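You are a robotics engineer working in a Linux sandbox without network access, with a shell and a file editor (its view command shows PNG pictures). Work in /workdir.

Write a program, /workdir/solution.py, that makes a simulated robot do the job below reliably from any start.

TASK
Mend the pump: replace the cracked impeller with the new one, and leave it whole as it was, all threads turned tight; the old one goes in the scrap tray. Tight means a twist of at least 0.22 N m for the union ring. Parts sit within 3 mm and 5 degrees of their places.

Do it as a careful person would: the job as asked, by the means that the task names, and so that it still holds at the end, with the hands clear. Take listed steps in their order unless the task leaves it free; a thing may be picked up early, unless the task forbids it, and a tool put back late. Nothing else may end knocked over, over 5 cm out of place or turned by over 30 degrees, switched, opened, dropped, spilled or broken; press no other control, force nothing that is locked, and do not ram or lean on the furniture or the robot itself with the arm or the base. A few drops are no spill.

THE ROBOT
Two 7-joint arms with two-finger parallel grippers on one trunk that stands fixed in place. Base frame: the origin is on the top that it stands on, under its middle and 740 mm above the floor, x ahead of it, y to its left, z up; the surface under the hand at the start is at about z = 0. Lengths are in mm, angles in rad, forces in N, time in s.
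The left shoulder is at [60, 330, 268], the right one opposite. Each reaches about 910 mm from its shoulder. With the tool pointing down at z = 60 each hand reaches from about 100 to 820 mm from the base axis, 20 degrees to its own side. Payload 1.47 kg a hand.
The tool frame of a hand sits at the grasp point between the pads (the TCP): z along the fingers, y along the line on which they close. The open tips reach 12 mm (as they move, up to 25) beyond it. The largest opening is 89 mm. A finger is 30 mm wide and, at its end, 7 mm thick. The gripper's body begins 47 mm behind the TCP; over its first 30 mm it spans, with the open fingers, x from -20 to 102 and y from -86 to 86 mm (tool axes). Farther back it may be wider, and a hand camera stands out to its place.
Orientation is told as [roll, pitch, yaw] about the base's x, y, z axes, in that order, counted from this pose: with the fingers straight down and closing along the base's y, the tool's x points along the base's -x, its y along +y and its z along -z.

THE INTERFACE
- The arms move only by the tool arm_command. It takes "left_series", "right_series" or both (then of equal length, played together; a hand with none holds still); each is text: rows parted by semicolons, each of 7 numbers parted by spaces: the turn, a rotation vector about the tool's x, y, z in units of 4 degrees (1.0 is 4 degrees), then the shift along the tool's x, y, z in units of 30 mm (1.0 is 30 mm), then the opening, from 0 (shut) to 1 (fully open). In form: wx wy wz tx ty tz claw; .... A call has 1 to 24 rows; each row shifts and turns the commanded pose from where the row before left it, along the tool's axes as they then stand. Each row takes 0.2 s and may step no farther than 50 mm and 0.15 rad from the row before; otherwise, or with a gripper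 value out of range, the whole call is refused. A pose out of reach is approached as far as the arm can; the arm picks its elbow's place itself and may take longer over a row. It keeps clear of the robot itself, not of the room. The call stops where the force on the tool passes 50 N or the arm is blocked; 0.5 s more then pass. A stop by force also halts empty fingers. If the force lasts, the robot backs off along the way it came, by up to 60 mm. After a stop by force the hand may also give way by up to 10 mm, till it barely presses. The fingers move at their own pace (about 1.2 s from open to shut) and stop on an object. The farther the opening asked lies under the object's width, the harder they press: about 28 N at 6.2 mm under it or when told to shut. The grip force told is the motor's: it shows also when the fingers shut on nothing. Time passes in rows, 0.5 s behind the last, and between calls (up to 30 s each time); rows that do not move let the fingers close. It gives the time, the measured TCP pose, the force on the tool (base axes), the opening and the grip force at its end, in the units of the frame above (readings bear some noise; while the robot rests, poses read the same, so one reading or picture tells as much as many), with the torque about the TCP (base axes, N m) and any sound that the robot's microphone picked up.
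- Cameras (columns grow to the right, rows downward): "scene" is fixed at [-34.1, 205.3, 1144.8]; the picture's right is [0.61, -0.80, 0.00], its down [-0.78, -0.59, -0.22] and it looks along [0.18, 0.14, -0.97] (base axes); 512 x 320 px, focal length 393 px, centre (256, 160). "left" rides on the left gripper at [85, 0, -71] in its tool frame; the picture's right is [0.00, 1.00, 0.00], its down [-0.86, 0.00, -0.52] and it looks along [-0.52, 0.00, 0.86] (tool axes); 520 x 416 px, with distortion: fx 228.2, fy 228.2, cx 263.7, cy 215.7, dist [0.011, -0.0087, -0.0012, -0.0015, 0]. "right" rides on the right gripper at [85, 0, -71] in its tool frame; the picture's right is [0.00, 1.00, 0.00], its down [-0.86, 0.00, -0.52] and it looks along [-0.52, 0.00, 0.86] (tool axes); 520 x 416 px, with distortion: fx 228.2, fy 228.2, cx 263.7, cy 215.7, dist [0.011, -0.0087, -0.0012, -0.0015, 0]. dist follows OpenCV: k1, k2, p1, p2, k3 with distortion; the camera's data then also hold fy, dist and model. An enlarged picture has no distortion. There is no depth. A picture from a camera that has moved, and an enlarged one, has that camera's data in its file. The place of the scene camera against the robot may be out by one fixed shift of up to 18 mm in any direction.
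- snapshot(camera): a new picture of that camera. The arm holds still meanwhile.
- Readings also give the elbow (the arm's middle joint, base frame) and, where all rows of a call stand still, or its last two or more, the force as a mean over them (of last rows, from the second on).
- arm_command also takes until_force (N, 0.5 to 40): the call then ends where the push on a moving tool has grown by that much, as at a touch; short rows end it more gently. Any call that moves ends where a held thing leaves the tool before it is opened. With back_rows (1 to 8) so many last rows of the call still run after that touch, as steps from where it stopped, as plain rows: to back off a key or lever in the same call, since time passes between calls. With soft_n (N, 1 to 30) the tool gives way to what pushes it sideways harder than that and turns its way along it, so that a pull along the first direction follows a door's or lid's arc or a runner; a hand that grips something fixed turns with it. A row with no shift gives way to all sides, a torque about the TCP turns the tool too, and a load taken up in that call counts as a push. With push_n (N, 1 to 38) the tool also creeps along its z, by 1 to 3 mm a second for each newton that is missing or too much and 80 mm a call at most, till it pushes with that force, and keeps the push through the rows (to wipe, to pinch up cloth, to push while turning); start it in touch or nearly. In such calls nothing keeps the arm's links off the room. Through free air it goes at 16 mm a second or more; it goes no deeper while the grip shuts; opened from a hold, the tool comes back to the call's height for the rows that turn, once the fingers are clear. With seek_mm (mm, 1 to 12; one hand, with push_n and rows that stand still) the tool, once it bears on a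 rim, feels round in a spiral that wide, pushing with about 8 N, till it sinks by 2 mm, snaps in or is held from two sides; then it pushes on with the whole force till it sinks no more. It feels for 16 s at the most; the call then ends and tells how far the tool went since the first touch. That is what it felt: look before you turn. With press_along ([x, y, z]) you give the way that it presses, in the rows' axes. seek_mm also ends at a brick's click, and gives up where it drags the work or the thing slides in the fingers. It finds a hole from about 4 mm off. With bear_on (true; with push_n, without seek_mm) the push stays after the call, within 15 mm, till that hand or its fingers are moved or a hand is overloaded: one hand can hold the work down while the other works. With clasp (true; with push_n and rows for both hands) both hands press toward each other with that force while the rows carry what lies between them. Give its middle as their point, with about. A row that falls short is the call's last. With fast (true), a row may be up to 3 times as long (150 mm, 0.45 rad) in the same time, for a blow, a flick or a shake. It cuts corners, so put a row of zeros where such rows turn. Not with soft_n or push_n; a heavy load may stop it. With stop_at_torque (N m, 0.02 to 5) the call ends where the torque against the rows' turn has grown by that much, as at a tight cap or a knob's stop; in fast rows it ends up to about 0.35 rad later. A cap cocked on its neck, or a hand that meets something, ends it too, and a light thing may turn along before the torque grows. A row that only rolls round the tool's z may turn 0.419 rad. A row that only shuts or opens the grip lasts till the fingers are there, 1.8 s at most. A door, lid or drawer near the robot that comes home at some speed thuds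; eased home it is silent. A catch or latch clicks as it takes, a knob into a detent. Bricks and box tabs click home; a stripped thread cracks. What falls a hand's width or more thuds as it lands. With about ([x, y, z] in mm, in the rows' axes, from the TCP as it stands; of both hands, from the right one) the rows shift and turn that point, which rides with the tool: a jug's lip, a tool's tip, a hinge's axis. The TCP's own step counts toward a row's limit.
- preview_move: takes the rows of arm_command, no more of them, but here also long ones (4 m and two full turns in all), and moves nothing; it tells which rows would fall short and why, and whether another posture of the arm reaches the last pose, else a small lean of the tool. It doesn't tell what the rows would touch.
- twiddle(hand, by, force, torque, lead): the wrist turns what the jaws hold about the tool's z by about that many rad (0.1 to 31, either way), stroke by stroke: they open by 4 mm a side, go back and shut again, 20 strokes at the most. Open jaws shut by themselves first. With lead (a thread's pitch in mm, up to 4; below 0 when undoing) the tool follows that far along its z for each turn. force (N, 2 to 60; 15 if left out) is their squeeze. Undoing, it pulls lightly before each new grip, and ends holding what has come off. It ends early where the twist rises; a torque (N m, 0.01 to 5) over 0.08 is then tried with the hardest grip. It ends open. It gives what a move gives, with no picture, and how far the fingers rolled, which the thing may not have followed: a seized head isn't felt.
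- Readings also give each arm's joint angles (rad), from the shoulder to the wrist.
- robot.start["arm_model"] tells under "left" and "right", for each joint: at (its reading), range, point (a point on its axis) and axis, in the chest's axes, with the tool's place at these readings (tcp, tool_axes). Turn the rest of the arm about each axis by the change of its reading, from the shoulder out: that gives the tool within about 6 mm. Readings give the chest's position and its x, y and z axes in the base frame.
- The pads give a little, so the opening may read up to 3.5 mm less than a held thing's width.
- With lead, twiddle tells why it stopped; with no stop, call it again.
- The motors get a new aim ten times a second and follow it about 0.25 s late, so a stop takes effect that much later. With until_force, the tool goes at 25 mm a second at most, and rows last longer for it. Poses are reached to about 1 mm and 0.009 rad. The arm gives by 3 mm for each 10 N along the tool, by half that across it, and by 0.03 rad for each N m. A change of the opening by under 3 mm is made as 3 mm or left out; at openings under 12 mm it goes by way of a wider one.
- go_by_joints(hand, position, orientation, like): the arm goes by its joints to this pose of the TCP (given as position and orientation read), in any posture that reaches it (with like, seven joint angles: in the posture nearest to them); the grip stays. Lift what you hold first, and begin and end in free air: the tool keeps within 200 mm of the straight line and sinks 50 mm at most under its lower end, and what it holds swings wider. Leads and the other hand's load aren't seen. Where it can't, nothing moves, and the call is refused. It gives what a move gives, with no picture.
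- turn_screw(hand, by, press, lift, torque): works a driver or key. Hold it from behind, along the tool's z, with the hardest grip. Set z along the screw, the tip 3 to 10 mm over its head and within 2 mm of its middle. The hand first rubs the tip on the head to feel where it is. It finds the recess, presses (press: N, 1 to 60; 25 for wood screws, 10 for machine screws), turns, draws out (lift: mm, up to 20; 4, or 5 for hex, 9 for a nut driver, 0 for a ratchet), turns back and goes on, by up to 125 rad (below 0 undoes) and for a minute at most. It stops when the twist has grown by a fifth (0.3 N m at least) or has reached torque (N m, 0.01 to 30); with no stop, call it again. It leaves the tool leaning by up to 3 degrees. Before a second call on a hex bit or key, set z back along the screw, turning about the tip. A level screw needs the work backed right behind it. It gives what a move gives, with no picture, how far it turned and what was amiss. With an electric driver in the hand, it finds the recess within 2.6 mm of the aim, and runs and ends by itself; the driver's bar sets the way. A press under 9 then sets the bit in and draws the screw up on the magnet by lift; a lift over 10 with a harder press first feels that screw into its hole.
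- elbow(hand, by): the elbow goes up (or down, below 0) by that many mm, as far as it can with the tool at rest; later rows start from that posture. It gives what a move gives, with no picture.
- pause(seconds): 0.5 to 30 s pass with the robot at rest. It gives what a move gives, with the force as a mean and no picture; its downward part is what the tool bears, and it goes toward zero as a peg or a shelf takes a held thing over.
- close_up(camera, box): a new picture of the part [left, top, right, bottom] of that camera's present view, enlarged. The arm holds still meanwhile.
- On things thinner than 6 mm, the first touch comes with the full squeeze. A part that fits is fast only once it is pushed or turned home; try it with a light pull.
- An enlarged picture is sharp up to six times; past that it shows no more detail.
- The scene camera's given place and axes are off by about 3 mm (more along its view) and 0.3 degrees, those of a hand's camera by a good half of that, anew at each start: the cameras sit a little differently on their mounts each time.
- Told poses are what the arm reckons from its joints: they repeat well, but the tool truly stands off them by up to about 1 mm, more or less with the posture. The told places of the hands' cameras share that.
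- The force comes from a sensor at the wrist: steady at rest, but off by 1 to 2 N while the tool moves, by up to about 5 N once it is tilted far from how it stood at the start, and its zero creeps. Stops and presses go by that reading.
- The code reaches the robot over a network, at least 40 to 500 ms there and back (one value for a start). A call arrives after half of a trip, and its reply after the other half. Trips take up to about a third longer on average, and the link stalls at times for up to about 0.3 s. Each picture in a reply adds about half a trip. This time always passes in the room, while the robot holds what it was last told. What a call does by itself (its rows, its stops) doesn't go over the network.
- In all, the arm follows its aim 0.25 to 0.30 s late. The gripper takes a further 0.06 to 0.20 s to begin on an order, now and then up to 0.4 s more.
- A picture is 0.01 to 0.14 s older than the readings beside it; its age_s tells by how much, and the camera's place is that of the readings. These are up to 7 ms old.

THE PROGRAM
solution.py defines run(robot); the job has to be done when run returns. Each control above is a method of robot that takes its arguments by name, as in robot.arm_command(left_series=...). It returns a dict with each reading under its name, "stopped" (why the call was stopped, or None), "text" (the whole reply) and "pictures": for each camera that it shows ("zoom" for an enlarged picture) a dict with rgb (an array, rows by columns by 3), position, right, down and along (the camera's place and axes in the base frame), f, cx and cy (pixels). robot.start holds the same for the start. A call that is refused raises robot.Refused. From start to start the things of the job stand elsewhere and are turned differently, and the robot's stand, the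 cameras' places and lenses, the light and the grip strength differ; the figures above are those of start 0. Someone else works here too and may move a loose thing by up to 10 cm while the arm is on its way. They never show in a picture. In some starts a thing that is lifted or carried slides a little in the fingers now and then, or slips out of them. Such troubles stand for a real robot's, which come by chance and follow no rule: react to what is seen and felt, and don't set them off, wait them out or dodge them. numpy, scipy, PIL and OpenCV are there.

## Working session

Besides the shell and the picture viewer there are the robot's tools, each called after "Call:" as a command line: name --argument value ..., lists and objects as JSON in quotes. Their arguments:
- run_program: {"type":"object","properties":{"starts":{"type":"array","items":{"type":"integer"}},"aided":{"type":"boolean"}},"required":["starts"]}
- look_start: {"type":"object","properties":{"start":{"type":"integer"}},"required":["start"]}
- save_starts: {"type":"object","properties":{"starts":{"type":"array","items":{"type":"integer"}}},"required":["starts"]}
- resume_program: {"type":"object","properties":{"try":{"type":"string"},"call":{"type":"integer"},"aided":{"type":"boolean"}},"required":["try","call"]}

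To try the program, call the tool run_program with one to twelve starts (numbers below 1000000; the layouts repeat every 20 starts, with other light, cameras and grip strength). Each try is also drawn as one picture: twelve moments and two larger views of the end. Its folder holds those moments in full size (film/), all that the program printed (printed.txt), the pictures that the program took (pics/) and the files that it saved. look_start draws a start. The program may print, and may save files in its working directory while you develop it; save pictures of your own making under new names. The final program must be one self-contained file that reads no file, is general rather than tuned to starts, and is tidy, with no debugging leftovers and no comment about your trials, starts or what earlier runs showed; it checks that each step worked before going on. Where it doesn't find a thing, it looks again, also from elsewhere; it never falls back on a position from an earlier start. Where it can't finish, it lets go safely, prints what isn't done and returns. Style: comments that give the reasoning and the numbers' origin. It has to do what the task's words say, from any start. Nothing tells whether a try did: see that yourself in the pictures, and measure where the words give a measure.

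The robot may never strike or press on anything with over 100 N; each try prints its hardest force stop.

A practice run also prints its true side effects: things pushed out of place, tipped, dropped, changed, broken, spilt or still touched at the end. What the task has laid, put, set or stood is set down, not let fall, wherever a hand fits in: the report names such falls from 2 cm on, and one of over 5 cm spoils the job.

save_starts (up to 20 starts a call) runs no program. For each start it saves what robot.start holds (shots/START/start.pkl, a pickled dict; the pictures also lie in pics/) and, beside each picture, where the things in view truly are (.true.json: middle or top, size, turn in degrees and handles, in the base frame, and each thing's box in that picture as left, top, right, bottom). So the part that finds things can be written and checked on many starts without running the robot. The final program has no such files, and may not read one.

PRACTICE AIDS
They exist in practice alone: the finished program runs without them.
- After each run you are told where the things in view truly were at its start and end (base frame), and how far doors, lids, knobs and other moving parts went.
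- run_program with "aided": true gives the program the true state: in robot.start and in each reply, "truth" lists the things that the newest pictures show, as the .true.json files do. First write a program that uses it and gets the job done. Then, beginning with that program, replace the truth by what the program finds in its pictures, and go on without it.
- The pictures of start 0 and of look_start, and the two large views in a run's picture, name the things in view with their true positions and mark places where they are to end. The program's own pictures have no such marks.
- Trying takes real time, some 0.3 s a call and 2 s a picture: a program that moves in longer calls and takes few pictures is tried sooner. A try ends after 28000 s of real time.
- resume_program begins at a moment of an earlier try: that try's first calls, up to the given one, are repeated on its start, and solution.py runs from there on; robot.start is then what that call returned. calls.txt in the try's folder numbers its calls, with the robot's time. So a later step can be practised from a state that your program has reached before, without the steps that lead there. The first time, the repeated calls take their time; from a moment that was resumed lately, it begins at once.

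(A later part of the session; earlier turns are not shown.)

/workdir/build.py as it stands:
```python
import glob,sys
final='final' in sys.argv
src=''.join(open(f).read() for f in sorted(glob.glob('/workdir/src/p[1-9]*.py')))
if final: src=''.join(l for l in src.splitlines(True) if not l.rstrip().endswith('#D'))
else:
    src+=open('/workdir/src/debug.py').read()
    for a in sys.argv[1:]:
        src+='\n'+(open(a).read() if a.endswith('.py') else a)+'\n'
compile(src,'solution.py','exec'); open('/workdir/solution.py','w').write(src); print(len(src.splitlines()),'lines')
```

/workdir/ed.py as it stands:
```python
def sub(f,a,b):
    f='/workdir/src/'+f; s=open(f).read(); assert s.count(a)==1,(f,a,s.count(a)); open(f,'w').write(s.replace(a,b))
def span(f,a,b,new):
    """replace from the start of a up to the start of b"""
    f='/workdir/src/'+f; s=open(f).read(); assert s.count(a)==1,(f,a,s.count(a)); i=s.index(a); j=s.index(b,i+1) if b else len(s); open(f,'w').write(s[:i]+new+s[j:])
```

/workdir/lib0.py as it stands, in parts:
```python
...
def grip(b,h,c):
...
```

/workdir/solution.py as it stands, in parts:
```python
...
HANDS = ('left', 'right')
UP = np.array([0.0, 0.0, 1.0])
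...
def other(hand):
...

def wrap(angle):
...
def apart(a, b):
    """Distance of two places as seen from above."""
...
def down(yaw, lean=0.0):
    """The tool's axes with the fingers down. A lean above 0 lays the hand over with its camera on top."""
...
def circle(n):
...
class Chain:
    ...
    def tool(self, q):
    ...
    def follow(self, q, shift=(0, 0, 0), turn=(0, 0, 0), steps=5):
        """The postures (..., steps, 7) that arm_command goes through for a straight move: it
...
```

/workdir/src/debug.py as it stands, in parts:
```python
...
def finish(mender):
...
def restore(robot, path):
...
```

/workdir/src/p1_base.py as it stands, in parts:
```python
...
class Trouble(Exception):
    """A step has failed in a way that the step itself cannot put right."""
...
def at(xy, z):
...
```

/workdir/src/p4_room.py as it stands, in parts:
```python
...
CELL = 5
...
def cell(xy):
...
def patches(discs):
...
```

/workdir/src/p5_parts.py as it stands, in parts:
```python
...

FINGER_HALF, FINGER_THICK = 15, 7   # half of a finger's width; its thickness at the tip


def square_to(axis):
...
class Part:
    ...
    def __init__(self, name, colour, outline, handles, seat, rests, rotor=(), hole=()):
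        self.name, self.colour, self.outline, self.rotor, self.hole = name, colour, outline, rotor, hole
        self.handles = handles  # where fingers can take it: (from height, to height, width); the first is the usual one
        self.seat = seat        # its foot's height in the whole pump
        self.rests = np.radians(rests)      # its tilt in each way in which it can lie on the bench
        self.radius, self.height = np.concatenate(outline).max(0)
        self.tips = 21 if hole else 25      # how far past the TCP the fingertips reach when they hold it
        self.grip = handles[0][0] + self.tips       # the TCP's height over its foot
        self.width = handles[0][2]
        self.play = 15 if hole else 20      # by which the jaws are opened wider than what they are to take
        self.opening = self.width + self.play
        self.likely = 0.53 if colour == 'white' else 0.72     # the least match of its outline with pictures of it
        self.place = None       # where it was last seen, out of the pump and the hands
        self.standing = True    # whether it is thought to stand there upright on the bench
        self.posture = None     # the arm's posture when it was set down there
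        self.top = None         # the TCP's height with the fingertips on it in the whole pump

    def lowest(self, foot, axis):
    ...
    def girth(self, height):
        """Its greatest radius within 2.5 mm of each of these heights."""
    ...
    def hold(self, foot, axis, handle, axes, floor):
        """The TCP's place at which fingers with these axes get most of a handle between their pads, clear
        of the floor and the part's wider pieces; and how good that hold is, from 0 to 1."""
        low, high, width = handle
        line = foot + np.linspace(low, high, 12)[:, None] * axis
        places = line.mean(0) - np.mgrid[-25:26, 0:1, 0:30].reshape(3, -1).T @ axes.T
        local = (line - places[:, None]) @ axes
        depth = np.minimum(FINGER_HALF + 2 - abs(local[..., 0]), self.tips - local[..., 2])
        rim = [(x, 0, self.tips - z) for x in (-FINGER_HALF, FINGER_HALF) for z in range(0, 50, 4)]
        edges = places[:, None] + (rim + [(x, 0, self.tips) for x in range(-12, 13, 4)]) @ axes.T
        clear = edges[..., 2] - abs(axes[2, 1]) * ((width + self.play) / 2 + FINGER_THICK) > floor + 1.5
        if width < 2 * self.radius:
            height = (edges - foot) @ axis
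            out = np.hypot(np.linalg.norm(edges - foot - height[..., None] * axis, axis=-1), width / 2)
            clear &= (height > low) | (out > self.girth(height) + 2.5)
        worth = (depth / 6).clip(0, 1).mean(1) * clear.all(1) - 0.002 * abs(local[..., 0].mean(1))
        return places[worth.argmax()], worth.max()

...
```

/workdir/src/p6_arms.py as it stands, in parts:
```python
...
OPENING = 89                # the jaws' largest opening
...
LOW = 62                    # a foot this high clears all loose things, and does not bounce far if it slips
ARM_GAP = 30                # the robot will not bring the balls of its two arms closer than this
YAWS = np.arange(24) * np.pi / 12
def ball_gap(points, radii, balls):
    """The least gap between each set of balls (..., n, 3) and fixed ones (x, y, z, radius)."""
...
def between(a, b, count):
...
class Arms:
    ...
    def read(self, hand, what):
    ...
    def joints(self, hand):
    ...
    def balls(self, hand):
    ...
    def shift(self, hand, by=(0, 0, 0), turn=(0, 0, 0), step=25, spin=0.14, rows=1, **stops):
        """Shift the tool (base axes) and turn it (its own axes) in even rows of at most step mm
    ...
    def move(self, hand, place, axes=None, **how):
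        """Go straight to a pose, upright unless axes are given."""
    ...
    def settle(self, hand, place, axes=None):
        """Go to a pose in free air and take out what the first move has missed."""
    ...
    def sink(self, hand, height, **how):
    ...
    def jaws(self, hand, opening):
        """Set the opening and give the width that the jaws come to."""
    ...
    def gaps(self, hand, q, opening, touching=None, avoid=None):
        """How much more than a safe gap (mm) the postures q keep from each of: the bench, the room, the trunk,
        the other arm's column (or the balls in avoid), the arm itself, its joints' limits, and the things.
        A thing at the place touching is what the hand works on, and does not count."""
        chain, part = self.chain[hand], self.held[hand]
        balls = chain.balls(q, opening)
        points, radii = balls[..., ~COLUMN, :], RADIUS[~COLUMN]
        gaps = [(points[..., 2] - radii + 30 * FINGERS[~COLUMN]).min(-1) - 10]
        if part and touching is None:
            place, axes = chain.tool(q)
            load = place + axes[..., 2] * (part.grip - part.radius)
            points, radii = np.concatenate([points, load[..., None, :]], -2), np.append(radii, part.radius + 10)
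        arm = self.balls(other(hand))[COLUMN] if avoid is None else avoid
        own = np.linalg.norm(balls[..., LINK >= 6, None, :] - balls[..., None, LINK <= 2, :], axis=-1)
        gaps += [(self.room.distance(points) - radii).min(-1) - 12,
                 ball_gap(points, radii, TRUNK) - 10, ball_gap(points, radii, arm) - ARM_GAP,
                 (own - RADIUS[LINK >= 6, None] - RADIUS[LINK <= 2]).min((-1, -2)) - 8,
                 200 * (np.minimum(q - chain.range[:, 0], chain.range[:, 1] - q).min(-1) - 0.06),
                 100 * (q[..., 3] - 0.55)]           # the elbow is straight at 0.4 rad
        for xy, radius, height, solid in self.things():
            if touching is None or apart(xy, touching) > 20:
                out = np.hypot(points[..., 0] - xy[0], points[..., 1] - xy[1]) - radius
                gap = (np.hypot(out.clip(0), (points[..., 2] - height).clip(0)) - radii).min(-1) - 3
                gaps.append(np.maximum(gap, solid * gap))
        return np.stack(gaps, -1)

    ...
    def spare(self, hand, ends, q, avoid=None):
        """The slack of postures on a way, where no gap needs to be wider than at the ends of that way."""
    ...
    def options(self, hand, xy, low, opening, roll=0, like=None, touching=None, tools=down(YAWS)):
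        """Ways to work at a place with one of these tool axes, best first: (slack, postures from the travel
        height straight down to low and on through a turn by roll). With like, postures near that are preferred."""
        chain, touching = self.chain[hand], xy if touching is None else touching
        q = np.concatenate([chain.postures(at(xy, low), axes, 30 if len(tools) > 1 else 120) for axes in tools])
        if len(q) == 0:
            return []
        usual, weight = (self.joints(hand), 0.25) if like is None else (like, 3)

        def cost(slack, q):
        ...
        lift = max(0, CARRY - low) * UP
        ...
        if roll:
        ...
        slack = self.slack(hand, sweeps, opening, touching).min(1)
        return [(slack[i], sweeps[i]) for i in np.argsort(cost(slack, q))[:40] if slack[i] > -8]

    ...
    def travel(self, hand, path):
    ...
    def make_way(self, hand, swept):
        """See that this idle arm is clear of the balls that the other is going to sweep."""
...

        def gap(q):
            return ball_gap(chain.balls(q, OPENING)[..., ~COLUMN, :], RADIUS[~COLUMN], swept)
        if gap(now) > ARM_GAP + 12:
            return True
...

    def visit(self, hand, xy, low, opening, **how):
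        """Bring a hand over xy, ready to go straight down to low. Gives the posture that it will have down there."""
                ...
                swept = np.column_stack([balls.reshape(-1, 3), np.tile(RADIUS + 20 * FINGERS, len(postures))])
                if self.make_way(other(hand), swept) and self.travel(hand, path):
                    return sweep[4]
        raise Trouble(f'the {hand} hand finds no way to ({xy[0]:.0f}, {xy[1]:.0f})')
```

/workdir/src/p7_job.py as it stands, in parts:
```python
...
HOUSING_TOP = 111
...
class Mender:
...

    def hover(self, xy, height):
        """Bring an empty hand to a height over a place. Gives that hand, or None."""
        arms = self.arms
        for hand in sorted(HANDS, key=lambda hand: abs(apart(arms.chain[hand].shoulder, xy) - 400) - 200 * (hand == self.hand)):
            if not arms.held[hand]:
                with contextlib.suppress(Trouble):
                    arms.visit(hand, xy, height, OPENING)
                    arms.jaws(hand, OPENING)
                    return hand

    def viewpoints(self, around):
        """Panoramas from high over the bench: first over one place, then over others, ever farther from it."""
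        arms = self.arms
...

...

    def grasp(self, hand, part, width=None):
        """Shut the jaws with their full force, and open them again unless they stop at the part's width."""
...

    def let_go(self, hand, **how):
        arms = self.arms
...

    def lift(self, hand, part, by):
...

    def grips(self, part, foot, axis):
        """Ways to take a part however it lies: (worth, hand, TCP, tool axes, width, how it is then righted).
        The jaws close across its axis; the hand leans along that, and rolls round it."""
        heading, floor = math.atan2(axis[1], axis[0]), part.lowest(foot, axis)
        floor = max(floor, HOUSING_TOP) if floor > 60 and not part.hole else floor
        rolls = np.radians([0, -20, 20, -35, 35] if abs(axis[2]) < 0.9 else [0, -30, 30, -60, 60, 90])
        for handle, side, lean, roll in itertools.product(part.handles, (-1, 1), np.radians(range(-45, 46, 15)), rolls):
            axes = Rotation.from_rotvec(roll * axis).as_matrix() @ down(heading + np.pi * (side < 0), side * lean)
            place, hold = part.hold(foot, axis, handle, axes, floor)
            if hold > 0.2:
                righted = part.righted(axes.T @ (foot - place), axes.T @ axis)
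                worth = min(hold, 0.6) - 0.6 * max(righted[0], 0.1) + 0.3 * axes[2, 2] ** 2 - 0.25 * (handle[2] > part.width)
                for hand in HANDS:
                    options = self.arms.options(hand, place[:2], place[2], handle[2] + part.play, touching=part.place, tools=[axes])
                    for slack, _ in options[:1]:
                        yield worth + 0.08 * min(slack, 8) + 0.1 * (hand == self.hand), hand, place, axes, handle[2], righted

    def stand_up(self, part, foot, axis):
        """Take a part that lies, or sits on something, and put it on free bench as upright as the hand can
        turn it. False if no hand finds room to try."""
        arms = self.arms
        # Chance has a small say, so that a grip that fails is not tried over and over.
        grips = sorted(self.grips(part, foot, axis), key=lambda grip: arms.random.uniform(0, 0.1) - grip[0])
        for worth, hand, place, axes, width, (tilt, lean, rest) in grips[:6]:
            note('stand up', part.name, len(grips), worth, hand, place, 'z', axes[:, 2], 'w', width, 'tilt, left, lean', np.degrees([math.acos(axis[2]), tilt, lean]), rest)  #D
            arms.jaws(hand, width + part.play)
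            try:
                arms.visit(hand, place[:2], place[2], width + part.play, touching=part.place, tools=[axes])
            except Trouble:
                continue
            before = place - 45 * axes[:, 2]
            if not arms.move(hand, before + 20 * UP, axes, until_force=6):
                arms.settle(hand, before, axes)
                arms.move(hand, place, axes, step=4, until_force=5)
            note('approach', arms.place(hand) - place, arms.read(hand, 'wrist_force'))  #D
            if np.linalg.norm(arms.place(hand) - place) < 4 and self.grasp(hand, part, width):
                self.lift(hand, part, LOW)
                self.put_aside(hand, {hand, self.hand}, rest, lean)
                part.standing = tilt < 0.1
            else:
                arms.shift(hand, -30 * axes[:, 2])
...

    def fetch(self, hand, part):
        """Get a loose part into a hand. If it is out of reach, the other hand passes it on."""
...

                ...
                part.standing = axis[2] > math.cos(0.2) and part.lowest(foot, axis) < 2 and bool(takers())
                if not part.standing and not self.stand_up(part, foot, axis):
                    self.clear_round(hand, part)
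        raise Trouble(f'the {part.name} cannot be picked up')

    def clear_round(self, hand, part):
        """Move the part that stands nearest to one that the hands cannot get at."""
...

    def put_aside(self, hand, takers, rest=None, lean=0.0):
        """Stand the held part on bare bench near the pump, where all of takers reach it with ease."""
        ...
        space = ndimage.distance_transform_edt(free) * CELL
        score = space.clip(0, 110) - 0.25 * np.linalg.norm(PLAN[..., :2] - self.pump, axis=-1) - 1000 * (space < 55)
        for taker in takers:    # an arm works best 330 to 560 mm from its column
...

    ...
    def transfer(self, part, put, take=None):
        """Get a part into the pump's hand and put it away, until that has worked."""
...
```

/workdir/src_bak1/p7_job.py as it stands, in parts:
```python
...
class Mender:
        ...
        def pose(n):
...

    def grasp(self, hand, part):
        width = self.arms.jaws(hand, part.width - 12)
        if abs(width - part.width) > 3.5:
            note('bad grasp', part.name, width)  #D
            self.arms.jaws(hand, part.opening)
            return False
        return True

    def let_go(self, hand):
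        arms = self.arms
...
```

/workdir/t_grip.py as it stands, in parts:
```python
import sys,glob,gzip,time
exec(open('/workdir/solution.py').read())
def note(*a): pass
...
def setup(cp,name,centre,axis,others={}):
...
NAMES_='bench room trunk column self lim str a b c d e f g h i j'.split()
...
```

```bash
cd /workdir && cat > /tmp/e.py <<'E'
import sys; sys.path.insert(0,'/workdir')
from ed import *
span('p5_parts.py','''        rim = [(x, 0, self.tips - z)''','''        worth = (depth''','''        finger = places[:, None] + (self.tips * UP - np.mgrid[-FINGER_HALF:FINGER_HALF + 1:5, 0:1, 0:50:4].reshape(3, -1).T) @ axes.T
        clear = finger[..., 2] - abs(axes[2, 1]) * ((width + self.play) / 2 + FINGER_THICK) > floor + 1.5
        if width < 2 * self.radius:
            height = (finger - foot) @ axis
            out = np.hypot(np.linalg.norm(finger - foot - height[..., None] * axis, axis=-1), width / 2)
            clear &= (height > low) | (out > self.girth(height) + 2.5)
''')
# --- arms
sub('p6_arms.py','''ARM_GAP = 30                # the robot will not bring the balls of its two arms closer than this''',
 '''ARM_GAP = 35                # the robot may refuse to bring the balls of its two arms closer than this
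LEEWAY = 8                  # by so much a gap may be under the safe one where nothing better is to be had''')
sub('p6_arms.py','ball_gap(points, radii, arm) - ARM_GAP,','ball_gap(points, radii, arm) - ARM_GAP - LEEWAY,')
sub('p6_arms.py','[:40] if slack[i] > -8]','[:40] if slack[i] > -LEEWAY]')
span('p6_arms.py','''        if gap(now) > ARM_GAP + 12:''','''    def visit(''','''        if gap(now) > ARM_GAP + LEEWAY:
            return True
        # Postures near and far with the hand high and roughly downward, half of them with the shoulder turned
        # about. An upright upper arm is left out: there the first and third joints share a turn as they like.
        q = now + self.random.normal(0, [1, 0.6, 0.7, 0.6, 0.3, 0.6, 0], (6000, 7)) * self.random.uniform(0.2, 1.2, (6000, 1))
        q[::2, :3] = wrap(q[::2, :3] * [1, -1, 1] + [np.pi, 0, np.pi])
        place, axes = chain.tool(q)
        q = q[(place[:, 2] > 300) & (axes[:, 2, 2] < -0.7) & (abs(q[:, 1]) > 0.15) & (q[:, 5] > 0.4)][:2000]
        avoid = self.balls(other(hand))
        slack, gaps = self.slack(hand, q, OPENING, avoid=avoid), gap(q)
        cost = 3 * np.exp(-slack.clip(-60) / 20) + 6 * np.exp(-gaps / 80) + 0.4 * np.linalg.norm(q - now, axis=1)
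        q = q[[i for i in np.argsort(cost) if slack[i] > -LEEWAY and gaps[i] > ARM_GAP - 5][:60]]
        if len(q):
            direct = self.spare(hand, [now], between(now, q, 16), avoid).min(1) > 0
            for goal in [*q[:2], *q[direct][:3], *q[2:4]]:
                path = self.path(hand, self.joints(hand), goal, avoid)
                note('make way', hand, goal, self.slack(hand, goal, OPENING, avoid=avoid), gap(goal), path and len(path))  #D
                if path and self.travel(hand, path):
                    return True
        return gap(self.joints(hand)) > ARM_GAP - 15

    def ease(self, hand):
        """Take a hand that could go no farther a small step aside, to where its arm has the most room."""
        steps, now, avoid = 20 * np.pad(circle(12), ((0, 0), (0, 1))), self.joints(hand), self.balls(other(hand))
        q = np.array([now] + [self.chain[hand].follow(now, step, steps=1)[-1] for step in steps])
        best = self.slack(hand, q, self.read(hand, 'grip_width'), avoid=avoid).argmax()
        note('ease', hand, best)  #D
        if best:
            self.shift(hand, steps[best - 1], step=10, until_force=6)

''')
sub('p6_arms.py','''                if self.make_way(other(hand), swept) and self.travel(hand, path):
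                    return sweep[4]
''','''                if self.make_way(other(hand), swept):
                    if self.travel(hand, path):
                        return sweep[4]
                    self.ease(hand)
''')
# --- job
span('p7_job.py','''    def hover(self''','''    def viewpoints''','''    def hover(self, xy, height):
        """Bring an empty hand to a height over a place, or else beside it. Gives that hand, or None."""
        arms = self.arms
        hands = sorted((hand for hand in HANDS if not arms.held[hand]),
                       key=lambda hand: abs(apart(arms.chain[hand].shoulder, xy) - 400) - 200 * (hand == self.hand))
        for aside, hand in itertools.product([0, *40 * circle(6), *80 * circle(6)], hands):
            with contextlib.suppress(Trouble):
                arms.visit(hand, xy + aside, height, OPENING)
                arms.jaws(hand, OPENING)
                return hand

''')
span('p7_job.py','''    def grips(self''','''    def fetch(''','''    def grips(self, part, foot, axis):
        """Ways to take a part however it lies: (worth, hand, TCP, tool axes, width, how it is then righted).
        The jaws close across its axis; the hand leans along that, and rolls round it."""
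        heading, floor = math.atan2(axis[1], axis[0]), part.lowest(foot, axis)
        floor = max(floor, HOUSING_TOP) if floor > 60 and not part.hole else floor
        rolls = np.radians([0, -20, 20, -35, 35] if abs(axis[2]) < 0.9 else [0, -30, 30, -60, 60, 90])
        for handle, side, lean, roll in itertools.product(part.handles, (-1, 1), np.radians(range(-75, 76, 15)), rolls):
            axes = Rotation.from_rotvec(roll * axis).as_matrix() @ down(heading + np.pi * (side < 0), side * lean)
            place, hold = part.hold(foot, axis, handle, axes, floor)
            if hold > 0.2:
                righted = part.righted(axes.T @ (foot - place), axes.T @ axis)
                worth = min(hold, 0.6) - 0.6 * max(righted[0], 0.1) + 0.3 * axes[2, 2] ** 2 - 0.25 * (handle[2] > part.width)
                for hand in HANDS:
                    options = self.arms.options(hand, place[:2], place[2], handle[2] + part.play, touching=part.place, tools=[axes])
                    for slack, _ in options[:1]:
                        yield worth + 0.08 * min(slack, 8) + 0.1 * (hand == self.hand), hand, place, axes, handle[2], righted

    def stand_up(self, part, foot, axis):
        """Take a part that lies, sits on something or stands in a tight corner, and put it on free bench
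        as upright as the hand can turn it. False if no hand finds room to try."""
        arms = self.arms
        # Chance has a small say, so that a grip that fails is not tried over and over.
        grips = sorted(self.grips(part, foot, axis), key=lambda grip: arms.random.uniform(0, 0.1) - grip[0])
        for worth, hand, place, axes, width, (tilt, lean, rest) in grips[:6]:
            note('stand up', part.name, len(grips), worth, hand, place, 'z', axes[:, 2], 'w', width, 'tilt, left, lean', np.degrees([math.acos(axis[2]), tilt, lean]), rest)  #D
            arms.jaws(hand, width + part.play)
            try:
                arms.visit(hand, place[:2], place[2], width + part.play, touching=part.place, tools=[axes])
            except Trouble:
                continue
            before = place - 45 * axes[:, 2]
            if not arms.move(hand, before + 20 * UP, axes, until_force=6):
                arms.settle(hand, before, axes)
                arms.move(hand, place, axes, step=4, until_force=5)
            note('approach', arms.place(hand) - place, arms.read(hand, 'wrist_force'))  #D
            caught = arms.jaws(hand, part.squeeze) if np.linalg.norm(arms.place(hand) - place) < 4 else 0
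            note('caught', caught)  #D
            if not part.width - PAD_GIVE < caught < 2 * part.radius + PAD_GIVE:
                arms.jaws(hand, width + part.play)
                arms.shift(hand, -30 * axes[:, 2])
                return True
            as_planned = abs(caught - width) < PAD_GIVE
            if not as_planned:      # held by another piece of it: it goes, as it lies, to where it is seen better
                lean, rest = math.atan2(axes[2, 0], -axes[2, 2]), place[2] - part.lowest(foot, axis)
            self.lift(hand, part, LOW)
            self.put_aside(hand, {hand, self.hand}, rest, lean)
            part.standing = as_planned and tilt < 0.1
            return True
        return False

''')
sub('p5_parts.py','''        self.opening = self.width + self.play
''','''        self.opening = self.width + self.play
        self.squeeze = self.width - 12      # the opening to ask for, so that the jaws press with their full force
''')
sub('p5_parts.py','''its thickness at the tip
''','''its thickness at the tip
PAD_GIVE = 3.5                      # by so much the opening may read other than a held thing's width
''')
span('p7_job.py','''    def grasp(self''','''    def let_go''','''    def grasp(self, hand, part):
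        """Shut the jaws, and open them again unless they stop at the part's width."""
        if abs(self.arms.jaws(hand, part.squeeze) - part.width) < PAD_GIVE:
            return True
        note('bad grasp', part.name, self.arms.read(hand, 'grip_width'))  #D
        self.arms.jaws(hand, part.opening)
        return False

''')
E
python /tmp/e.py && python build.py && python t_grip.py && python - <<'E'
exec(open('/workdir/solution.py').read())
a=down(0.7,0.5); print(math.atan2(a[2,0],-a[2,2]))
E
```

```text
1623 lines
0 7.2
   -2 right 14.7 1 75 0 0.45 [('a', -2), ('f', 0), ('e', 0)]
   -2 left 14.7 1 75 0 0.45 [('a', -2), ('f', 0), ('e', 0)]
   -12 right 47 1 75 -35 0.47 [('trunk', -12), ('bench', -5), ('a', 5)]
   -12 left 47 1 75 -35 0.47 [('trunk', -12), ('bench', -5), ('a', 5)]
   -15 right 47 1 60 -35 0.36 [('trunk', -15), ('room', -2), ('bench', 16)]
   -15 left 47 1 60 -35 0.36 [('trunk', -15), ('bench', 16), ('f', 41)]
   -18 right 47 1 -30 -35 0.26 [('trunk', -18), ('column', 8), ('room', 23)]
   -18 right 47 -1 -30 -35 0.26 [('trunk', -18), ('column', -1), ('room', 19)]
   -18 left 47 1 -30 -35 0.26 [('trunk', -18), ('lim', 6), ('bench', 29)]
   -18 left 47 -1 -30 -35 0.26 [('trunk', -18), ('lim', 3), ('bench', 29)]
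59 8.5
   1.46 left [88.58 49.96 36.46] [-0.19 -0.17 -0.97] 14 [ 0.99 62.  ]
   1.41 right [91.56 52.61 32.77] [-0.37 -0.33 -0.87] 14 [ 0.01 46.  ]
   1.41 left [91.27 47.19 35.79] [-0.4   0.04 -0.91] 14 [ 0.99 62.  ]
   1.41 left [91.56 52.61 32.77] [-0.37 -0.33 -0.87] 14 [ 0.01 46.  ]
   1.4 right [91.27 47.19 35.79] [-0.4   0.04 -0.91] 14 [ 0.99 62.  ]
0.5
```

```bash
cd /workdir && cat src/x_lost.py; for s in 53 46 48; do echo == $s; grep -n "DROP\|LOST" runs/037_start$s/log.txt | cut -c1-150; ls runs/037_start$s/cp*; done; cat > /tmp/e.py <<'E'
import sys; sys.path.insert(0,'/workdir')
from ed import *
sub('p7_job.py','''                if not part.standing and not self.stand_up(part, foot, axis):
                    self.clear_round(hand, part)
''','''                if not (part.standing or self.stand_up(part, foot, axis) or self.rake(part, part.lowest(foot, axis))):
                    self.clear_round(hand, part)
''')
sub('p7_job.py','''    def fetch(self, hand, part):''','''    def rake(self, part, floor):
        """Push a part that no hand can take towards free bench with the fingertips. False if there is no
        room for that either, or if the part is up on the pump."""
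        arms, space, strokes = self.arms, self.space(part), []
        # With that opening the fingertips cover a square; at that height they clear the floor at any lean.
        opening, low, reach = 14, floor + 33, max(part.radius, part.height / 2) + FINGER_HALF + 8
        for way, lean, hand in itertools.product(circle(12), (0.0, 0.5, 1.0), HANDS):
            room = space[cell(part.place + np.arange(20, 81, 20)[:, None] * way)].clip(0, 80).mean()
            for slack, sweep in arms.options(hand, part.place - reach * way, low, opening, touching=part.place, tools=down(YAWS, lean))[:4]:
                stroke = at((reach + 35) * way, 0)
                slack = min(slack, arms.slack(hand, arms.chain[hand].follow(sweep[-1], stroke), opening, part.place).min())
                if slack > -LEEWAY and room > 25 and floor < 20:
                    strokes.append((room + 2 * min(slack, 5) - 10 * lean, hand, *arms.chain[hand].tool(sweep[-1]), stroke))
        for worth, hand, place, axes, stroke in sorted(strokes, key=lambda stroke: -stroke[0])[:12:3]:
            note('rake', part.name, len(strokes), worth, hand, place, axes[:, 2], stroke)  #D
            with contextlib.suppress(Trouble):
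                arms.jaws(hand, opening)
                arms.visit(hand, place[:2], low, opening, touching=part.place, tools=[axes])
                if not arms.sink(hand, low, step=5, until_force=5):
                    arms.shift(hand, stroke, step=5, until_force=5)
                    part.place = part.place + (arms.place(hand) - place)[:2] * 0.7
                return True
        return False

    def fetch(self, hand, part):''')
span('p7_job.py','''    def put_aside(self''','''        score = space.clip''','''    def space(self, part):
        """For each cell of the bench, how far it is from anything but this part."""
        room, things = self.arms.room, [thing[:2] for thing in self.things() if thing[0] is not part.place]
        return ndimage.distance_transform_edt(room.bare & (room.margin > 30) & ~patches(things)) * CELL

    def put_aside(self, hand, takers, rest=None, lean=0.0):
        """Stand the held part on bare bench near the pump, where all of takers reach it with ease."""
        arms = self.arms
        part = arms.held[hand]
        rest, space = part.grip if rest is None else rest, self.space(part)
''')
E
python /tmp/e.py && python build.py && cat > /tmp/c.py <<'E'
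import sys; sys.path.insert(0,'/workdir')
import t_grip
from t_grip import *
t_grip.note=print
m,a,part,foot,axis=setup('runs/037_start53/cp_held_cov*','cover',(64,44,15),(0.88,-0.25,-0.41),dict(new=(309,-100)))
print(m.pump,m.things())
def no(*a,**k): raise Trouble()
a.jaws=no
t=time.time(); print(m.rake(part,0),time.time()-t)
s=m.space(part); i,j=cell(part.place); print(s[i-10:i+20:2,j-16:j+20:2].round().astype(int))
E
python /tmp/c.py
```

```text
def run(robot):
    m = restore(robot, CP); a = m.arms
    a.held = dict.fromkeys(HANDS); a.state = robot.start; a.aim = {h: a.pose(h) for h in HANDS}
    part = getattr(m, PART); part.place, part.standing = a.place(m.hand)[:2], False
    try:
        for name, step in m.steps()[FIRST:LAST + 1]: step()
        print('done')
    except Trouble as e:
        print('Stopped', e)
    finish(m)
== 53
30:114   186 DROP cover [254.4 -86.5 152. ]
31:114   186 LOST cover [254.4 -86.5]
runs/037_start53/cp_held_cov_111.gz
runs/037_start53/cp_held_uni_85.gz
== 46
36:144   235 LOST cracked impeller [ 521.2 -112.1]
58:232   367 LOST new impeller [66.2 67.3]
67:266   428 DROP new impeller [184.5  73.6 118.8]
68:266   428 LOST new impeller [184.5  73.6]
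runs/037_start46/cp_held_cov_108.gz
runs/037_start46/cp_held_cra_134.gz
runs/037_start46/cp_held_cra_206.gz
runs/037_start46/cp_held_uni_84.gz
== 48
24: 87   131 DROP union ring [138.9 133.8 160. ]
25: 87   131 LOST union ring [138.9 133.8]
runs/037_start48/cp_held_uni_84.gz
1650 lines
[113.18 -98.19] [(array([245.3,  35.1]), np.int64(29), np.int64(18), 1), (array([64., 44.]), np.float64(35.5), np.float64(47.0), 1), (array([ 309., -100.]), np.float64(16.0), np.float64(48.0), 1), (array([113.18, -98.19]), 50, 12, 1), (array([113.18, -98.19]), 31, 126, 1), (array([113.18, -98.19]), 80, 14, 0.16666666666666666), (array([113.18, -98.19]), 58, 100, 0.16666666666666666), (array([ 636.25, -226.25,    2.36]), 80, 24, 0.16666666666666666)]
False 3.0513968467712402
[[ 0  0  0  0  0  0  0  0  0  0  7 16 25 35 45 55 65 67]
 [ 0  0  0  0  0  0  0  0  0  0 10 20 29 38 47 55 55 57]
 [ 0  0  0  0  0  0  0  0  0  7 14 22 32 41 46 45 45 47]
 [ 0  0  0  0  0  0  0  0  5 14 21 28 36 40 36 35 35 38]
 [ 0  0  0  0  0  0  0  5 11 18 27 35 39 32 27 25 25 29]
 [ 0  0  0  0  5  7 10 14 18 25 32 40 34 25 18 15 16 21]
 [ 0  0  0  5 11 16 20 22 27 32 39 40 30 21 11  5  7 16]
 [ 0  0  5 11 18 25 29 32 36 40 46 40 30 21 11  5  5 15]
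 [ 0  0  0  7 16 25 35 41 45 49 52 43 34 25 16  7  7 16]
 [ 0  0  0  7 16 25 35 45 54 58 56 47 38 29 21 16 16 21]
 [ 0  0  5 14 21 29 38 47 57 67 60 51 43 35 29 25 25 29]
 [ 0  0  5 15 25 35 43 51 60 70 65 57 49 43 38 35 35 38]
 [ 0  0  7 16 25 35 45 55 65 74 71 64 57 51 47 45 45 47]
 [ 0  0 10 20 29 38 47 57 67 76 78 71 65 60 57 55 55 57]
 [ 0  5 14 22 32 41 51 60 65 66 68 72 74 70 67 65 65 67]]
```

```bash
cd /workdir && cat > /tmp/c.py <<'E'
import sys; sys.path.insert(0,'/workdir')
import t_grip
from t_grip import *
m,a,part,foot,axis=setup('runs/037_start53/cp_held_cov*','cover',(64,44,15),(0.88,-0.25,-0.41),dict(new=(309,-100)))
space=m.space(part); reach=50
for k,way in enumerate(circle(12)):
    room = space[cell(part.place + np.arange(20, 81, 20)[:, None] * way)].clip(0, 80).mean()
    out=[]
    for lean in (0,0.5,1.0):
      for hand in HANDS:
        o=a.options(hand, part.place - reach * way, 33, 14, touching=part.place, tools=down(YAWS, lean))
        if not o: out.append('      --      '); continue
        q=np.array([s[-1] for _,s in o]); G=a.gaps(hand,a.chain[hand].follow(q,at(85*way,0)),14,part.place).min(1); i=G.min(1).argmax()
        out.append(f'{o[0][0]:3.0f}/{G[i].min():3.0f}#{i:2d}{NAMES_[G[i].argmin()][:4]:4}')
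    print(k*30,round(room),*out)
E
python /tmp/c.py; ls runs/037_start53/*.jpg | head -20
```

```text
0 54       --             --             --             --             --             --      
30 50       --             --             --             --             --             --      
60 28       --             --             --             --             --             --      
90 25       --             --             --             --             --             --      
120 38       --             --             --             --             --             --      
150 16       --             --        -4/-18#24trun  -3/-18#11trun   1/-11# 3trun  -1/-15#27trun
180 1   4/-37#36trun   4/-38#16trun  10/-28#34trun  10/-30#25trun  19/-28# 5trun  12/-29#19trun
210 0  16/-47#38trun  16/-44#14trun  20/-44# 2trun  20/-39#34trun  29/-38# 0trun  21/-39#22trun
240 0  19/-47#33trun  23/-47#34trun  26/-36#33trun  26/-34#14trun  29/-33# 8trun  29/-32#14trun
270 4  24/-40#31trun  21/-41#19trun  18/-21# 0trun  26/-19# 3trun  26/-19# 0trun  27/-18#12trun
300 12  14/-42#33trun  14/-37#19trun   6/-15#24trun  10/-17#10trun   6/ -6#32trun   7/ -6# 7trun
330 29       --             --             --             --             --             --      
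runs/037_start53/k01m.jpg
runs/037_start53/k02m.jpg
runs/037_start53/k03l.jpg
runs/037_start53/k04l.jpg
runs/037_start53/k05l.jpg
runs/037_start53/k06m.jpg
runs/037_start53/k07l.jpg
```

```bash
cd /workdir && cat > /tmp/e.py <<'E'
import sys; sys.path.insert(0,'/workdir')
from ed import *
span('p7_job.py','''    def rake(self''','''    def fetch(''','''    def rake(self, part, floor):
        """Push a part that no hand can take towards free bench with the fingertips, at its middle or to one
        side of that. False if there is no room for that either, or if the part is up on the pump."""
        arms, space, strokes = self.arms, self.space(part), []
        # With that opening the fingertips cover a square; at that height they clear the floor at any lean.
        opening, low, reach = 14, floor + 33, max(part.radius, part.height / 2) + FINGER_HALF + 6
        for way, side, lean, hand in itertools.product(circle(12), (0, -18, 18), (0.0, 0.5, 1.0), HANDS):
            start, stroke = part.place - reach * way + side * way[::-1] * (-1, 1), at((reach + 35) * way, 0)
            room = space[cell(part.place + np.arange(20, 81, 20)[:, None] * way)].clip(0, 80).mean()
            if room > 10 and floor < 20:
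                for slack, sweep in arms.options(hand, start, low, opening, touching=part.place, tools=down(YAWS, lean))[:16:4]:
                    slack = min(slack, arms.slack(hand, arms.chain[hand].follow(sweep[-1], stroke), opening, part.place).min())
                    if slack > -LEEWAY:
                        worth = room + 2 * min(slack, 5) - 10 * lean - 0.5 * abs(side)
                        strokes.append((worth, hand, start, arms.chain[hand].tool(sweep[-1])[1], stroke))
        for worth, hand, start, axes, stroke in sorted(strokes, key=lambda stroke: -stroke[0])[:12:3]:
            note('rake', part.name, len(strokes), worth, hand, start, axes[:, 2], stroke)  #D
            with contextlib.suppress(Trouble):
                arms.jaws(hand, opening)
                arms.visit(hand, start, low, opening, touching=part.place, tools=[axes])
                if not arms.sink(hand, low, step=5, until_force=5):
                    arms.shift(hand, stroke, step=5, until_force=5)
                return True
        return False

''')
E
python /tmp/e.py && python build.py && cat > /tmp/c.py <<'E'
import sys; sys.path.insert(0,'/workdir')
import t_grip
from t_grip import *
t_grip.note=print
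m,a,part,foot,axis=setup('runs/037_start53/cp_held_cov*','cover',(64,44,15),(0.88,-0.25,-0.41),dict(new=(309,-100)))
def no(*a,**k): raise Trouble()
a.jaws=no
t=time.time(); print(m.rake(part,0),time.time()-t)
E
python /tmp/c.py; sed -n 110,118p runs/037_start53/calls.txt; python build.py src/x_go.py src/x_lost.py "CP='/workdir/runs/037_start53/cp_held_cov*'; PART='cover'; FIRST=3; LAST=2" >/dev/null; cat > src/x_lost2.py <<'E'
def run(robot):
    m = restore(robot, CP); a = m.arms
    a.held = dict.fromkeys(HANDS); a.state = robot.start; a.aim = {h: a.pose(h) for h in HANDS}
    a.claw = {h: min(1.0, a.read(h, 'grip_width') / OPENING) for h in HANDS}
    for k, v in OTHERS.items(): getattr(m, k).place = None if v is None else np.array(v, float)
    part = getattr(m, PART); part.place, part.standing = a.place(m.hand)[:2], False
    try:
        m.transfer(part, lambda: m.put_aside(m.hand, [m.hand]))
        print('done')
    except Trouble as e:
        print('Stopped', e)
    finish(m)
OTHERS = {}
E
python build.py src/x_lost2.py "CP='/workdir/runs/037_start53/cp_held_cov*'; PART='cover'"
```

```text
1651 lines
rake cover 29 16.57441603401965 right [31.43 83.59] [-0.6  -0.6  -0.54] [ 71.88 -41.5    0.  ]
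rake cover 29 6.079746219159617 right [103.59  11.43] [-0.81 -0.22 -0.54] [-41.5   71.88   0.  ]
rake cover 29 4.6771388949723125 right [31.43 83.59] [-0.81 -0.22 -0.54] [ 71.88 -41.5    0.  ]
rake cover 29 2.5533008588991066 left [55.59 94.57] [-0.81 -0.22 -0.54] [ 41.5  -71.88   0.  ]
False 5.595634460449219
110 176.2 s arm_command
111 181.5 s arm_command
112 182.6 s arm_command
113 184.4 s arm_command
114 185.7 s arm_command
115 187.0 s arm_command
116 188.3 s go_by_joints
117 190.4 s arm_command
118 190.6 s snapshot
1668 lines
```

Call:
resume_program --try "037_start53" --call 114 --aided true

```text
start 53: the program ran to its end; ended at 1456 s after 720 calls; force stops 0; side effects: pressed on yard with the arm or base; picture: runs/040_start53/film.png
truly, at the start (base frame, mm): new impeller middle [90.0, 119.0, 24.0], turned -81.0 degrees; pump cover middle [113.0, -99.0, 133.0], turned 135.0 degrees; union ring middle [113.0, -99.0, 111.0], turned 135.0 degrees; scrap top [640.0, -222.0, 4.0], turned 134.0 degrees
truly, at the end (base frame, mm): new impeller middle [309.0, -102.0, 24.0], turned -95.0 degrees; pump cover middle [192.0, 163.0, 27.0], turned -100.0 degrees; union ring middle [245.0, 34.0, 9.0], turned -120.0 degrees; cracked impeller middle [113.0, -99.0, 102.0], turned 135.0 degrees; scrap top [640.0, -222.0, 4.0], turned 134.0 degrees
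done
calls 830 time 1455.8
```

```bash
cd /workdir && cut -c1-250 runs/040_start53/log.txt | grep -v "visit\|make way" | head -80; grep -c "make way" runs/040_start53/log.txt; grep STOP runs/040_start53/trace.txt | cut -c1-250
```

```text
127   209 locate cover [70. 45. 20.] [40.36 52.15 25.18] [ 0.87 -0.25 -0.41] low -2.62 ov 0.94 (array([-0.04,  0.27]), 111) k01l
127   209 rake cover 1 0.49 right [31.4  84.86] [-0.46 -0.12 -0.88] [ 71.88 -41.5    0.  ]
154   272 locate cover [90. 10. 20.] [88.54 17.51 29.15] [-0.29 -0.87 -0.4 ] low 2.16 ov 0.88 (array([-0.3 ,  0.01]), 111) k02l
154   272 rake cover 6 -14.46 left [120.29 -38.56] [-0.73 -0.42 -0.54] [-41.5   71.88   0.  ]
158   292 refused it found no way there; nothing moved
158   292 ease left 3
160   296 travel ended None [-0.45  0.29  0.15 -0.02  0.52  0.11 -0.4 ]
160   296 ease left 1
186   343 locate cover [85.  5. 20.] [88.22 17.46 28.17] [-0.3  -0.87 -0.4 ] low 1.12 ov 0.89 (array([-0.77,  0.03]), 111) k05l
186   343 rake cover 8 -14.46 left [119.82 -38.54] [-0.73 -0.42 -0.54] [-41.5   71.88   0.  ]
210   394 locate cover [90. 10. 20.] [ 89.58 -22.78  22.01] [-0.34 -0.92 -0.18] low -2.63 ov 0.42 (array([ -0.56, -41.72]), 111) k07l
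215   401 locate cover [ 80.44 -47.72  17.18] [88.09 13.13 35.79] [-0.28 -0.77 -0.57] low 0.18 ov 0.74 (array([-0.59, -1.72]), 111) k08l
220   418 measure new impeller [ 88.83 121.81] 0.96 off (array([-0.17,  0.81]), 0) k10m
232   435 ground [ 310. -100.] 202 202 305 true (array([-1.59, -0.03,  1.98]), 1)
235   442 set down new impeller [-0.1 -0.7  1.8] [0.4 0.4 0.5]
250   460 locate cover [85. 10. 20.] [ 89.85 -20.59  23.99] [-0.43 -0.82  0.38] low 4.11 ov 0.49 (array([ -2.74, -36.76]), 111) k11l
256   468 locate cover [ 78.26 -42.76  34.16] [87.39 18.69 24.87] [-0.28 -0.9  -0.33] low -0.11 ov 0.74 (array([-1.15,  0.3 ]), 111) k12l
256   468 rake cover 7 -14.46 left [119.44 -38.27] [-0.73 -0.42 -0.54] [-41.5   71.88   0.  ]
282   523 locate cover [85.  5. 20.] [82.38  2.61 10.64] [0.09 0.19 0.98] low 6.93 ov 0.71 (array([ 3.71, 13.66]), 111) k14l
284   530 travel ended None [ 0.44  0.17 -0.04 -0.01 -0.28  0.06  0.35]
284   530 ease left 5
289   536 locate cover [-190.   30.   20.] [-253.5    19.71   12.52] [-0.77  0.62  0.15] low -9.98 ov 0.44 (array([-355.39,   42.34]), 111) k16l
292   540 locate cover [-274.39   36.34   16.51] [-261.37   16.33   16.38] [ 0.51  0.77 -0.39] low -10.00 ov 0.41 (array([-328.56,   43.06]), 111) k17l
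302   554 locate cover [113.18 -98.19 125.  ] [119.   -90.36 120.99] [-0.51 -0.78 -0.36] low 96.01 ov 0.39 (array([  24.1 , -105.38]), 111) k18l
314   575 locate cover [ 159.24 -117.66   30.  ] [186.39 -99.67  14.66] [-0.74 -0.65 -0.18] low -10.00 ov 0.40 (array([  85.4 , -111.13]), 111) k22l
326   596 locate cover [132.65 -52.14  30.  ] [89.53 17.   27.63] [-0.3  -0.88 -0.37] low 1.85 ov 0.84 (array([ 0.45, -0.7 ]), 111) k26l
329   600 locate cover [81.45 -6.7  17.52] [ 91.94 -48.87  37.51] [-0.67  0.7  -0.25] low 12.63 ov 0.52 (array([ -7.05, -23.9 ]), 111) k30l
334   606 locate cover [ 67.13 -78.72  30.  ] [ 57.89 -29.35  43.94] [0.86 0.45 0.23] low 22.24 ov 0.47 (array([  0.24, -11.32]), 111) k31l
338   610 locate cover [ 81.24 -17.32  50.2 ] [ 90.47 -51.23  41.11] [-0.65  0.74 -0.15] low 16.58 ov 0.52 (array([ -8.21, -25.24]), 111) k33l
351   633 locate cover [  93.71 -144.24   30.  ] [ 156.3  -124.13   14.52] [-0.5  -0.85 -0.15] low -9.99 ov 0.39 (array([  61.86, -141.19]), 111) k34l
358   641 locate cover [ 90. -10.  20.] [ 91.17 -49.97  42.72] [-0.69  0.72 -0.08] low 18.63 ov 0.52 (array([ -8.54, -24.62]), 111) k38l
367   653 locate cover [ 195. -120.   20.] [ 188.35 -100.15   14.2 ] [-0.75 -0.65 -0.09] low -9.99 ov 0.43 (array([  86.99, -111.7 ]), 111) k39l
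372   666    > go_by_joints ['the right forearm leant on something, up to 113 N', 'hardest press of base, trunk or arm so far: 113 N', 'stops so far: 1', 'stopped (right hand): the arm was blocked (upper arm on something outside); the commanded pose 
372   666 travel ended stopped (right hand): the arm was blocked (upper arm on something outside); the commanded pose is now the measured one [ 2.3   0.56  0.37  0.04  0.09 -0.47 -1.96]
372   666 ease right 1
373   667    > arm_command ['hardest press of base, trunk or arm so far: 113 N', 'stops so far: 1']
374   671    > go_by_joints ['hardest press of base, trunk or arm so far: 113 N', 'stops so far: 1']
375   672    > go_by_joints ['hardest press of base, trunk or arm so far: 113 N', 'stops so far: 1']
376   674    > go_by_joints ['hardest press of base, trunk or arm so far: 113 N', 'stops so far: 1']
377   675    > go_by_joints ['hardest press of base, trunk or arm so far: 113 N', 'stops so far: 1']
378   677    > go_by_joints ['hardest press of base, trunk or arm so far: 113 N', 'stops so far: 1']
379   678    > arm_command ['hardest press of base, trunk or arm so far: 113 N', 'stops so far: 1']
382   680    > go_by_joints ['hardest press of base, trunk or arm so far: 113 N', 'stops so far: 1']
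383   682    > go_by_joints ['hardest press of base, trunk or arm so far: 113 N', 'stops so far: 1']
384   684    > go_by_joints ['hardest press of base, trunk or arm so far: 113 N', 'stops so far: 1']
385   686    > go_by_joints ['hardest press of base, trunk or arm so far: 113 N', 'stops so far: 1']
386   688    > arm_command ['hardest press of base, trunk or arm so far: 113 N', 'stops so far: 1']
388   690    > go_by_joints ['hardest press of base, trunk or arm so far: 113 N', 'stops so far: 1']
390   693    > go_by_joints ['hardest press of base, trunk or arm so far: 113 N', 'stops so far: 1']
392   696    > go_by_joints ['hardest press of base, trunk or arm so far: 113 N', 'stops so far: 1']
393   696 locate cover [100.   5.  20.] [88.6  17.85 28.46] [-0.29 -0.87 -0.4 ] low 1.44 ov 0.86 (array([-0.27,  0.37]), 111) k43l
393   696 rake cover 6 -14.46 left [120.32 -38.2 ] [-0.42 -0.73 -0.54] [-41.5   71.88   0.  ]
394   709    > arm_command ['hardest press of base, trunk or arm so far: 113 N', 'stops so far: 1']
395   712    > go_by_joints ['hardest press of base, trunk or arm so far: 113 N', 'stops so far: 1']
396   714    > go_by_joints ['hardest press of base, trunk or arm so far: 113 N', 'stops so far: 1']
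397   716    > go_by_joints ['hardest press of base, trunk or arm so far: 113 N', 'stops so far: 1']
398   717    > go_by_joints ['hardest press of base, trunk or arm so far: 113 N', 'stops so far: 1']
399   719    > go_by_joints ['hardest press of base, trunk or arm so far: 113 N', 'stops so far: 1']
400   720    > go_by_joints ['hardest press of base, trunk or arm so far: 113 N', 'stops so far: 1']
401   722    > go_by_joints ['hardest press of base, trunk or arm so far: 113 N', 'stops so far: 1']
402   724    > go_by_joints ['hardest press of base, trunk or arm so far: 113 N', 'stops so far: 1']
403   726    > go_by_joints ['hardest press of base, trunk or arm so far: 113 N', 'stops so far: 1']
404   731    > arm_command ['hardest press of base, trunk or arm so far: 113 N', 'stops so far: 1']
405   733    > arm_command ['hardest press of base, trunk or arm so far: 113 N', 'stops so far: 1']
406   735    > arm_command ['hardest press of base, trunk or arm so far: 113 N', 'stops so far: 1']
407   737    > go_by_joints ['hardest press of base, trunk or arm so far: 113 N', 'stops so far: 1']
408   738    > go_by_joints ['hardest press of base, trunk or arm so far: 113 N', 'stops so far: 1']
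409   740    > go_by_joints ['hardest press of base, trunk or arm so far: 113 N', 'stops so far: 1']
410   742    > go_by_joints ['hardest press of base, trunk or arm so far: 113 N', 'stops so far: 1']
411   744    > arm_command ['hardest press of base, trunk or arm so far: 113 N', 'stops so far: 1']
413   747    > go_by_joints ['hardest press of base, trunk or arm so far: 113 N', 'stops so far: 1']
415   750    > go_by_joints ['hardest press of base, trunk or arm so far: 113 N', 'stops so far: 1']
417   752    > go_by_joints ['hardest press of base, trunk or arm so far: 113 N', 'stops so far: 1']
420   756    > go_by_joints ['hardest press of base, trunk or arm so far: 113 N', 'stops so far: 1']
421   758    > go_by_joints ['hardest press of base, trunk or arm so far: 113 N', 'stops so far: 1']
422   760    > go_by_joints ['hardest press of base, trunk or arm so far: 113 N', 'stops so far: 1']
423   762    > go_by_joints ['hardest press of base, trunk or arm so far: 113 N', 'stops so far: 1']
424   763    > arm_command ['hardest press of base, trunk or arm so far: 113 N', 'stops so far: 1']
425   763 locate cover [90. 10. 20.] [ 89.34 -22.7   24.1 ] [-0.34 -0.92 -0.18] low -0.53 ov 0.43 (array([ -0.84, -41.64]), 111) k47l
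426   766    > go_by_joints ['hardest press of base, trunk or arm so far: 113 N', 'stops so far: 1']
21
165 309.0 arm l n11 [0.0 0.0 0.0 | -45.1 0.0 29.3] {'until_force': 5} p 116.4 -35.6 42.3 o 0.1 56.9 30.1 F -0.3 -0.6 1.1 T 0.04 -0.06 -0.05 w 13.7 g 0 q 2.55 -1.38 -1.97 2.59 -0.73 0.58 -1.36 STOP
193 370.9 arm l n11 [0.0 0.0 0.0 | -44.9 -0.1 29.4] {'until_force': 5} p 117.7 -34.9 42.2 o 0.0 56.7 29.7 F 0.0 -0.2 0.9 T 0.04 -0.03 -0.05 w 13.7 g 0 q 2.60 -1.25 -1.96 2.61 -0.53 0.52 -1.51 STOP
235 441.5 arm r n17 [0.0 0.0 0.0 | 0.0 0.0 25.0] {'until_force': 2.5} p 309.9 -100.7 60.8 o -0.2 0.4 -150.5 F 0.4 0.4 0.5 T -0.06 0.08 0.01 w 13.7 g 28 q -1.25 0.25 1.92 2.70 -0.45 0.57 0.55 STOP
263 496.2 arm l n11 [0.0 0.0 0.0 | -45.0 -0.2 29.2] {'until_force': 5} p 116.1 -35.4 42.3 o 0.3 57.0 30.3 F -0.4 -0.3 0.7 T 0.01 -0.02 -0.02 w 13.7 g 0 q 2.53 -1.44 -1.96 2.58 -0.82 0.63 -1.30 STOP
372 665.6 go_ r n1 [0.0 0.0 0.0 | 0.0 0.0 0.0]  p 142.3 -321.6 346.5 o 19.7 -3.0 162.3 F -0.4 0.1 0.1 T 0.00 -0.06 0.04 w 88.7 g 0 q -0.12 -1.23 0.29 2.46 -0.04 2.04 0.24 STOP
405 732.9 arm l n11 [0.0 0.0 0.0 | -45.2 0.4 29.5] {'until_force': 5} p 120.1 -35.0 68.3 o -0.7 56.9 59.3 F -0.5 0.0 0.1 T 0.03 -0.04 0.03 w 13.7 g 0 q -0.48 1.04 1.46 2.61 2.27 -0.08 2.61 STOP
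436 795.7 arm l n11 [0.0 0.0 0.0 | -45.0 -0.1 29.1] {'until_force': 5} p 120.6 -33.9 42.1 o 0.0 57.1 30.2 F -0.8 0.3 1.4 T 0.05 -0.05 -0.04 w 13.7 g 0 q -1.66 -0.35 2.57 2.51 1.35 1.23 -2.80 STOP
555 999.7 arm l n11 [0.0 0.0 0.0 | -45.9 -0.1 28.4] {'until_force': 5} p 114.9 -35.0 42.0 o 0.8 57.9 45.8 F -0.7 -0.1 0.6 T 0.02 -0.05 0.01 w 13.7 g 0 q -0.93 -0.62 1.90 2.68 1.78 1.53 -2.76 STOP
678 1190.7 go_ r n1 [0.0 0.0 0.0 | 0.0 0.0 0.0]  p 145.8 -299.1 342.5 o 9.8 -9.0 179.5 F 0.3 0.8 0.7 T -0.08 0.03 0.00 w 88.7 g 0 q -0.12 -1.21 0.25 2.46 0.06 2.04 -0.03 STOP
683 1203.5 go_ r n1 [0.0 0.0 0.0 | 0.0 0.0 0.0]  p 124.2 -310.9 357.7 o 5.8 -2.3 155.8 F 0.4 1.0 1.1 T -0.13 0.04 0.01 w 88.7 g 0 q -0.26 -1.34 0.16 2.44 0.07 2.10 0.23 STOP
750 1317.1 arm l n24 [0.0 0.0 0.0 | -33.5 0.0 11.8] {'until_force': 2.5} p 380.1 4.3 47.7 o 0.6 70.6 105.3 F -0.7 -0.1 0.4 T -0.03 -0.06 0.08 w 38.0 g 28 q 2.23 -1.32 -1.94 2.40 2.47 0.17 2.21 STOP
799 1409.9 arm r n24 [0.0 0.0 0.0 | -35.3 0.0 3.7] {'until_force': 2.5} p 188.5 166.5 47.9 o -0.1 84.2 -29.5 F 1.3 1.6 2.8 T -0.15 -0.23 0.30 w 14.8 g 28 q -0.09 1.41 1.06 1.92 0.31 0.90 -2.18 STOP
828 1452.2 arm r n24 [0.0 0.0 0.0 | 0.0 0.0 35.5] {'until_force': 2.5} p 190.7 164.8 53.7 o -0.2 0.0 164.6 F 0.4 0.9 1.7 T -0.13 0.05 0.01 w 14.8 g 28 q -1.26 -0.47 2.55 2.06 0.39 0.72 1.31 STOP
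```

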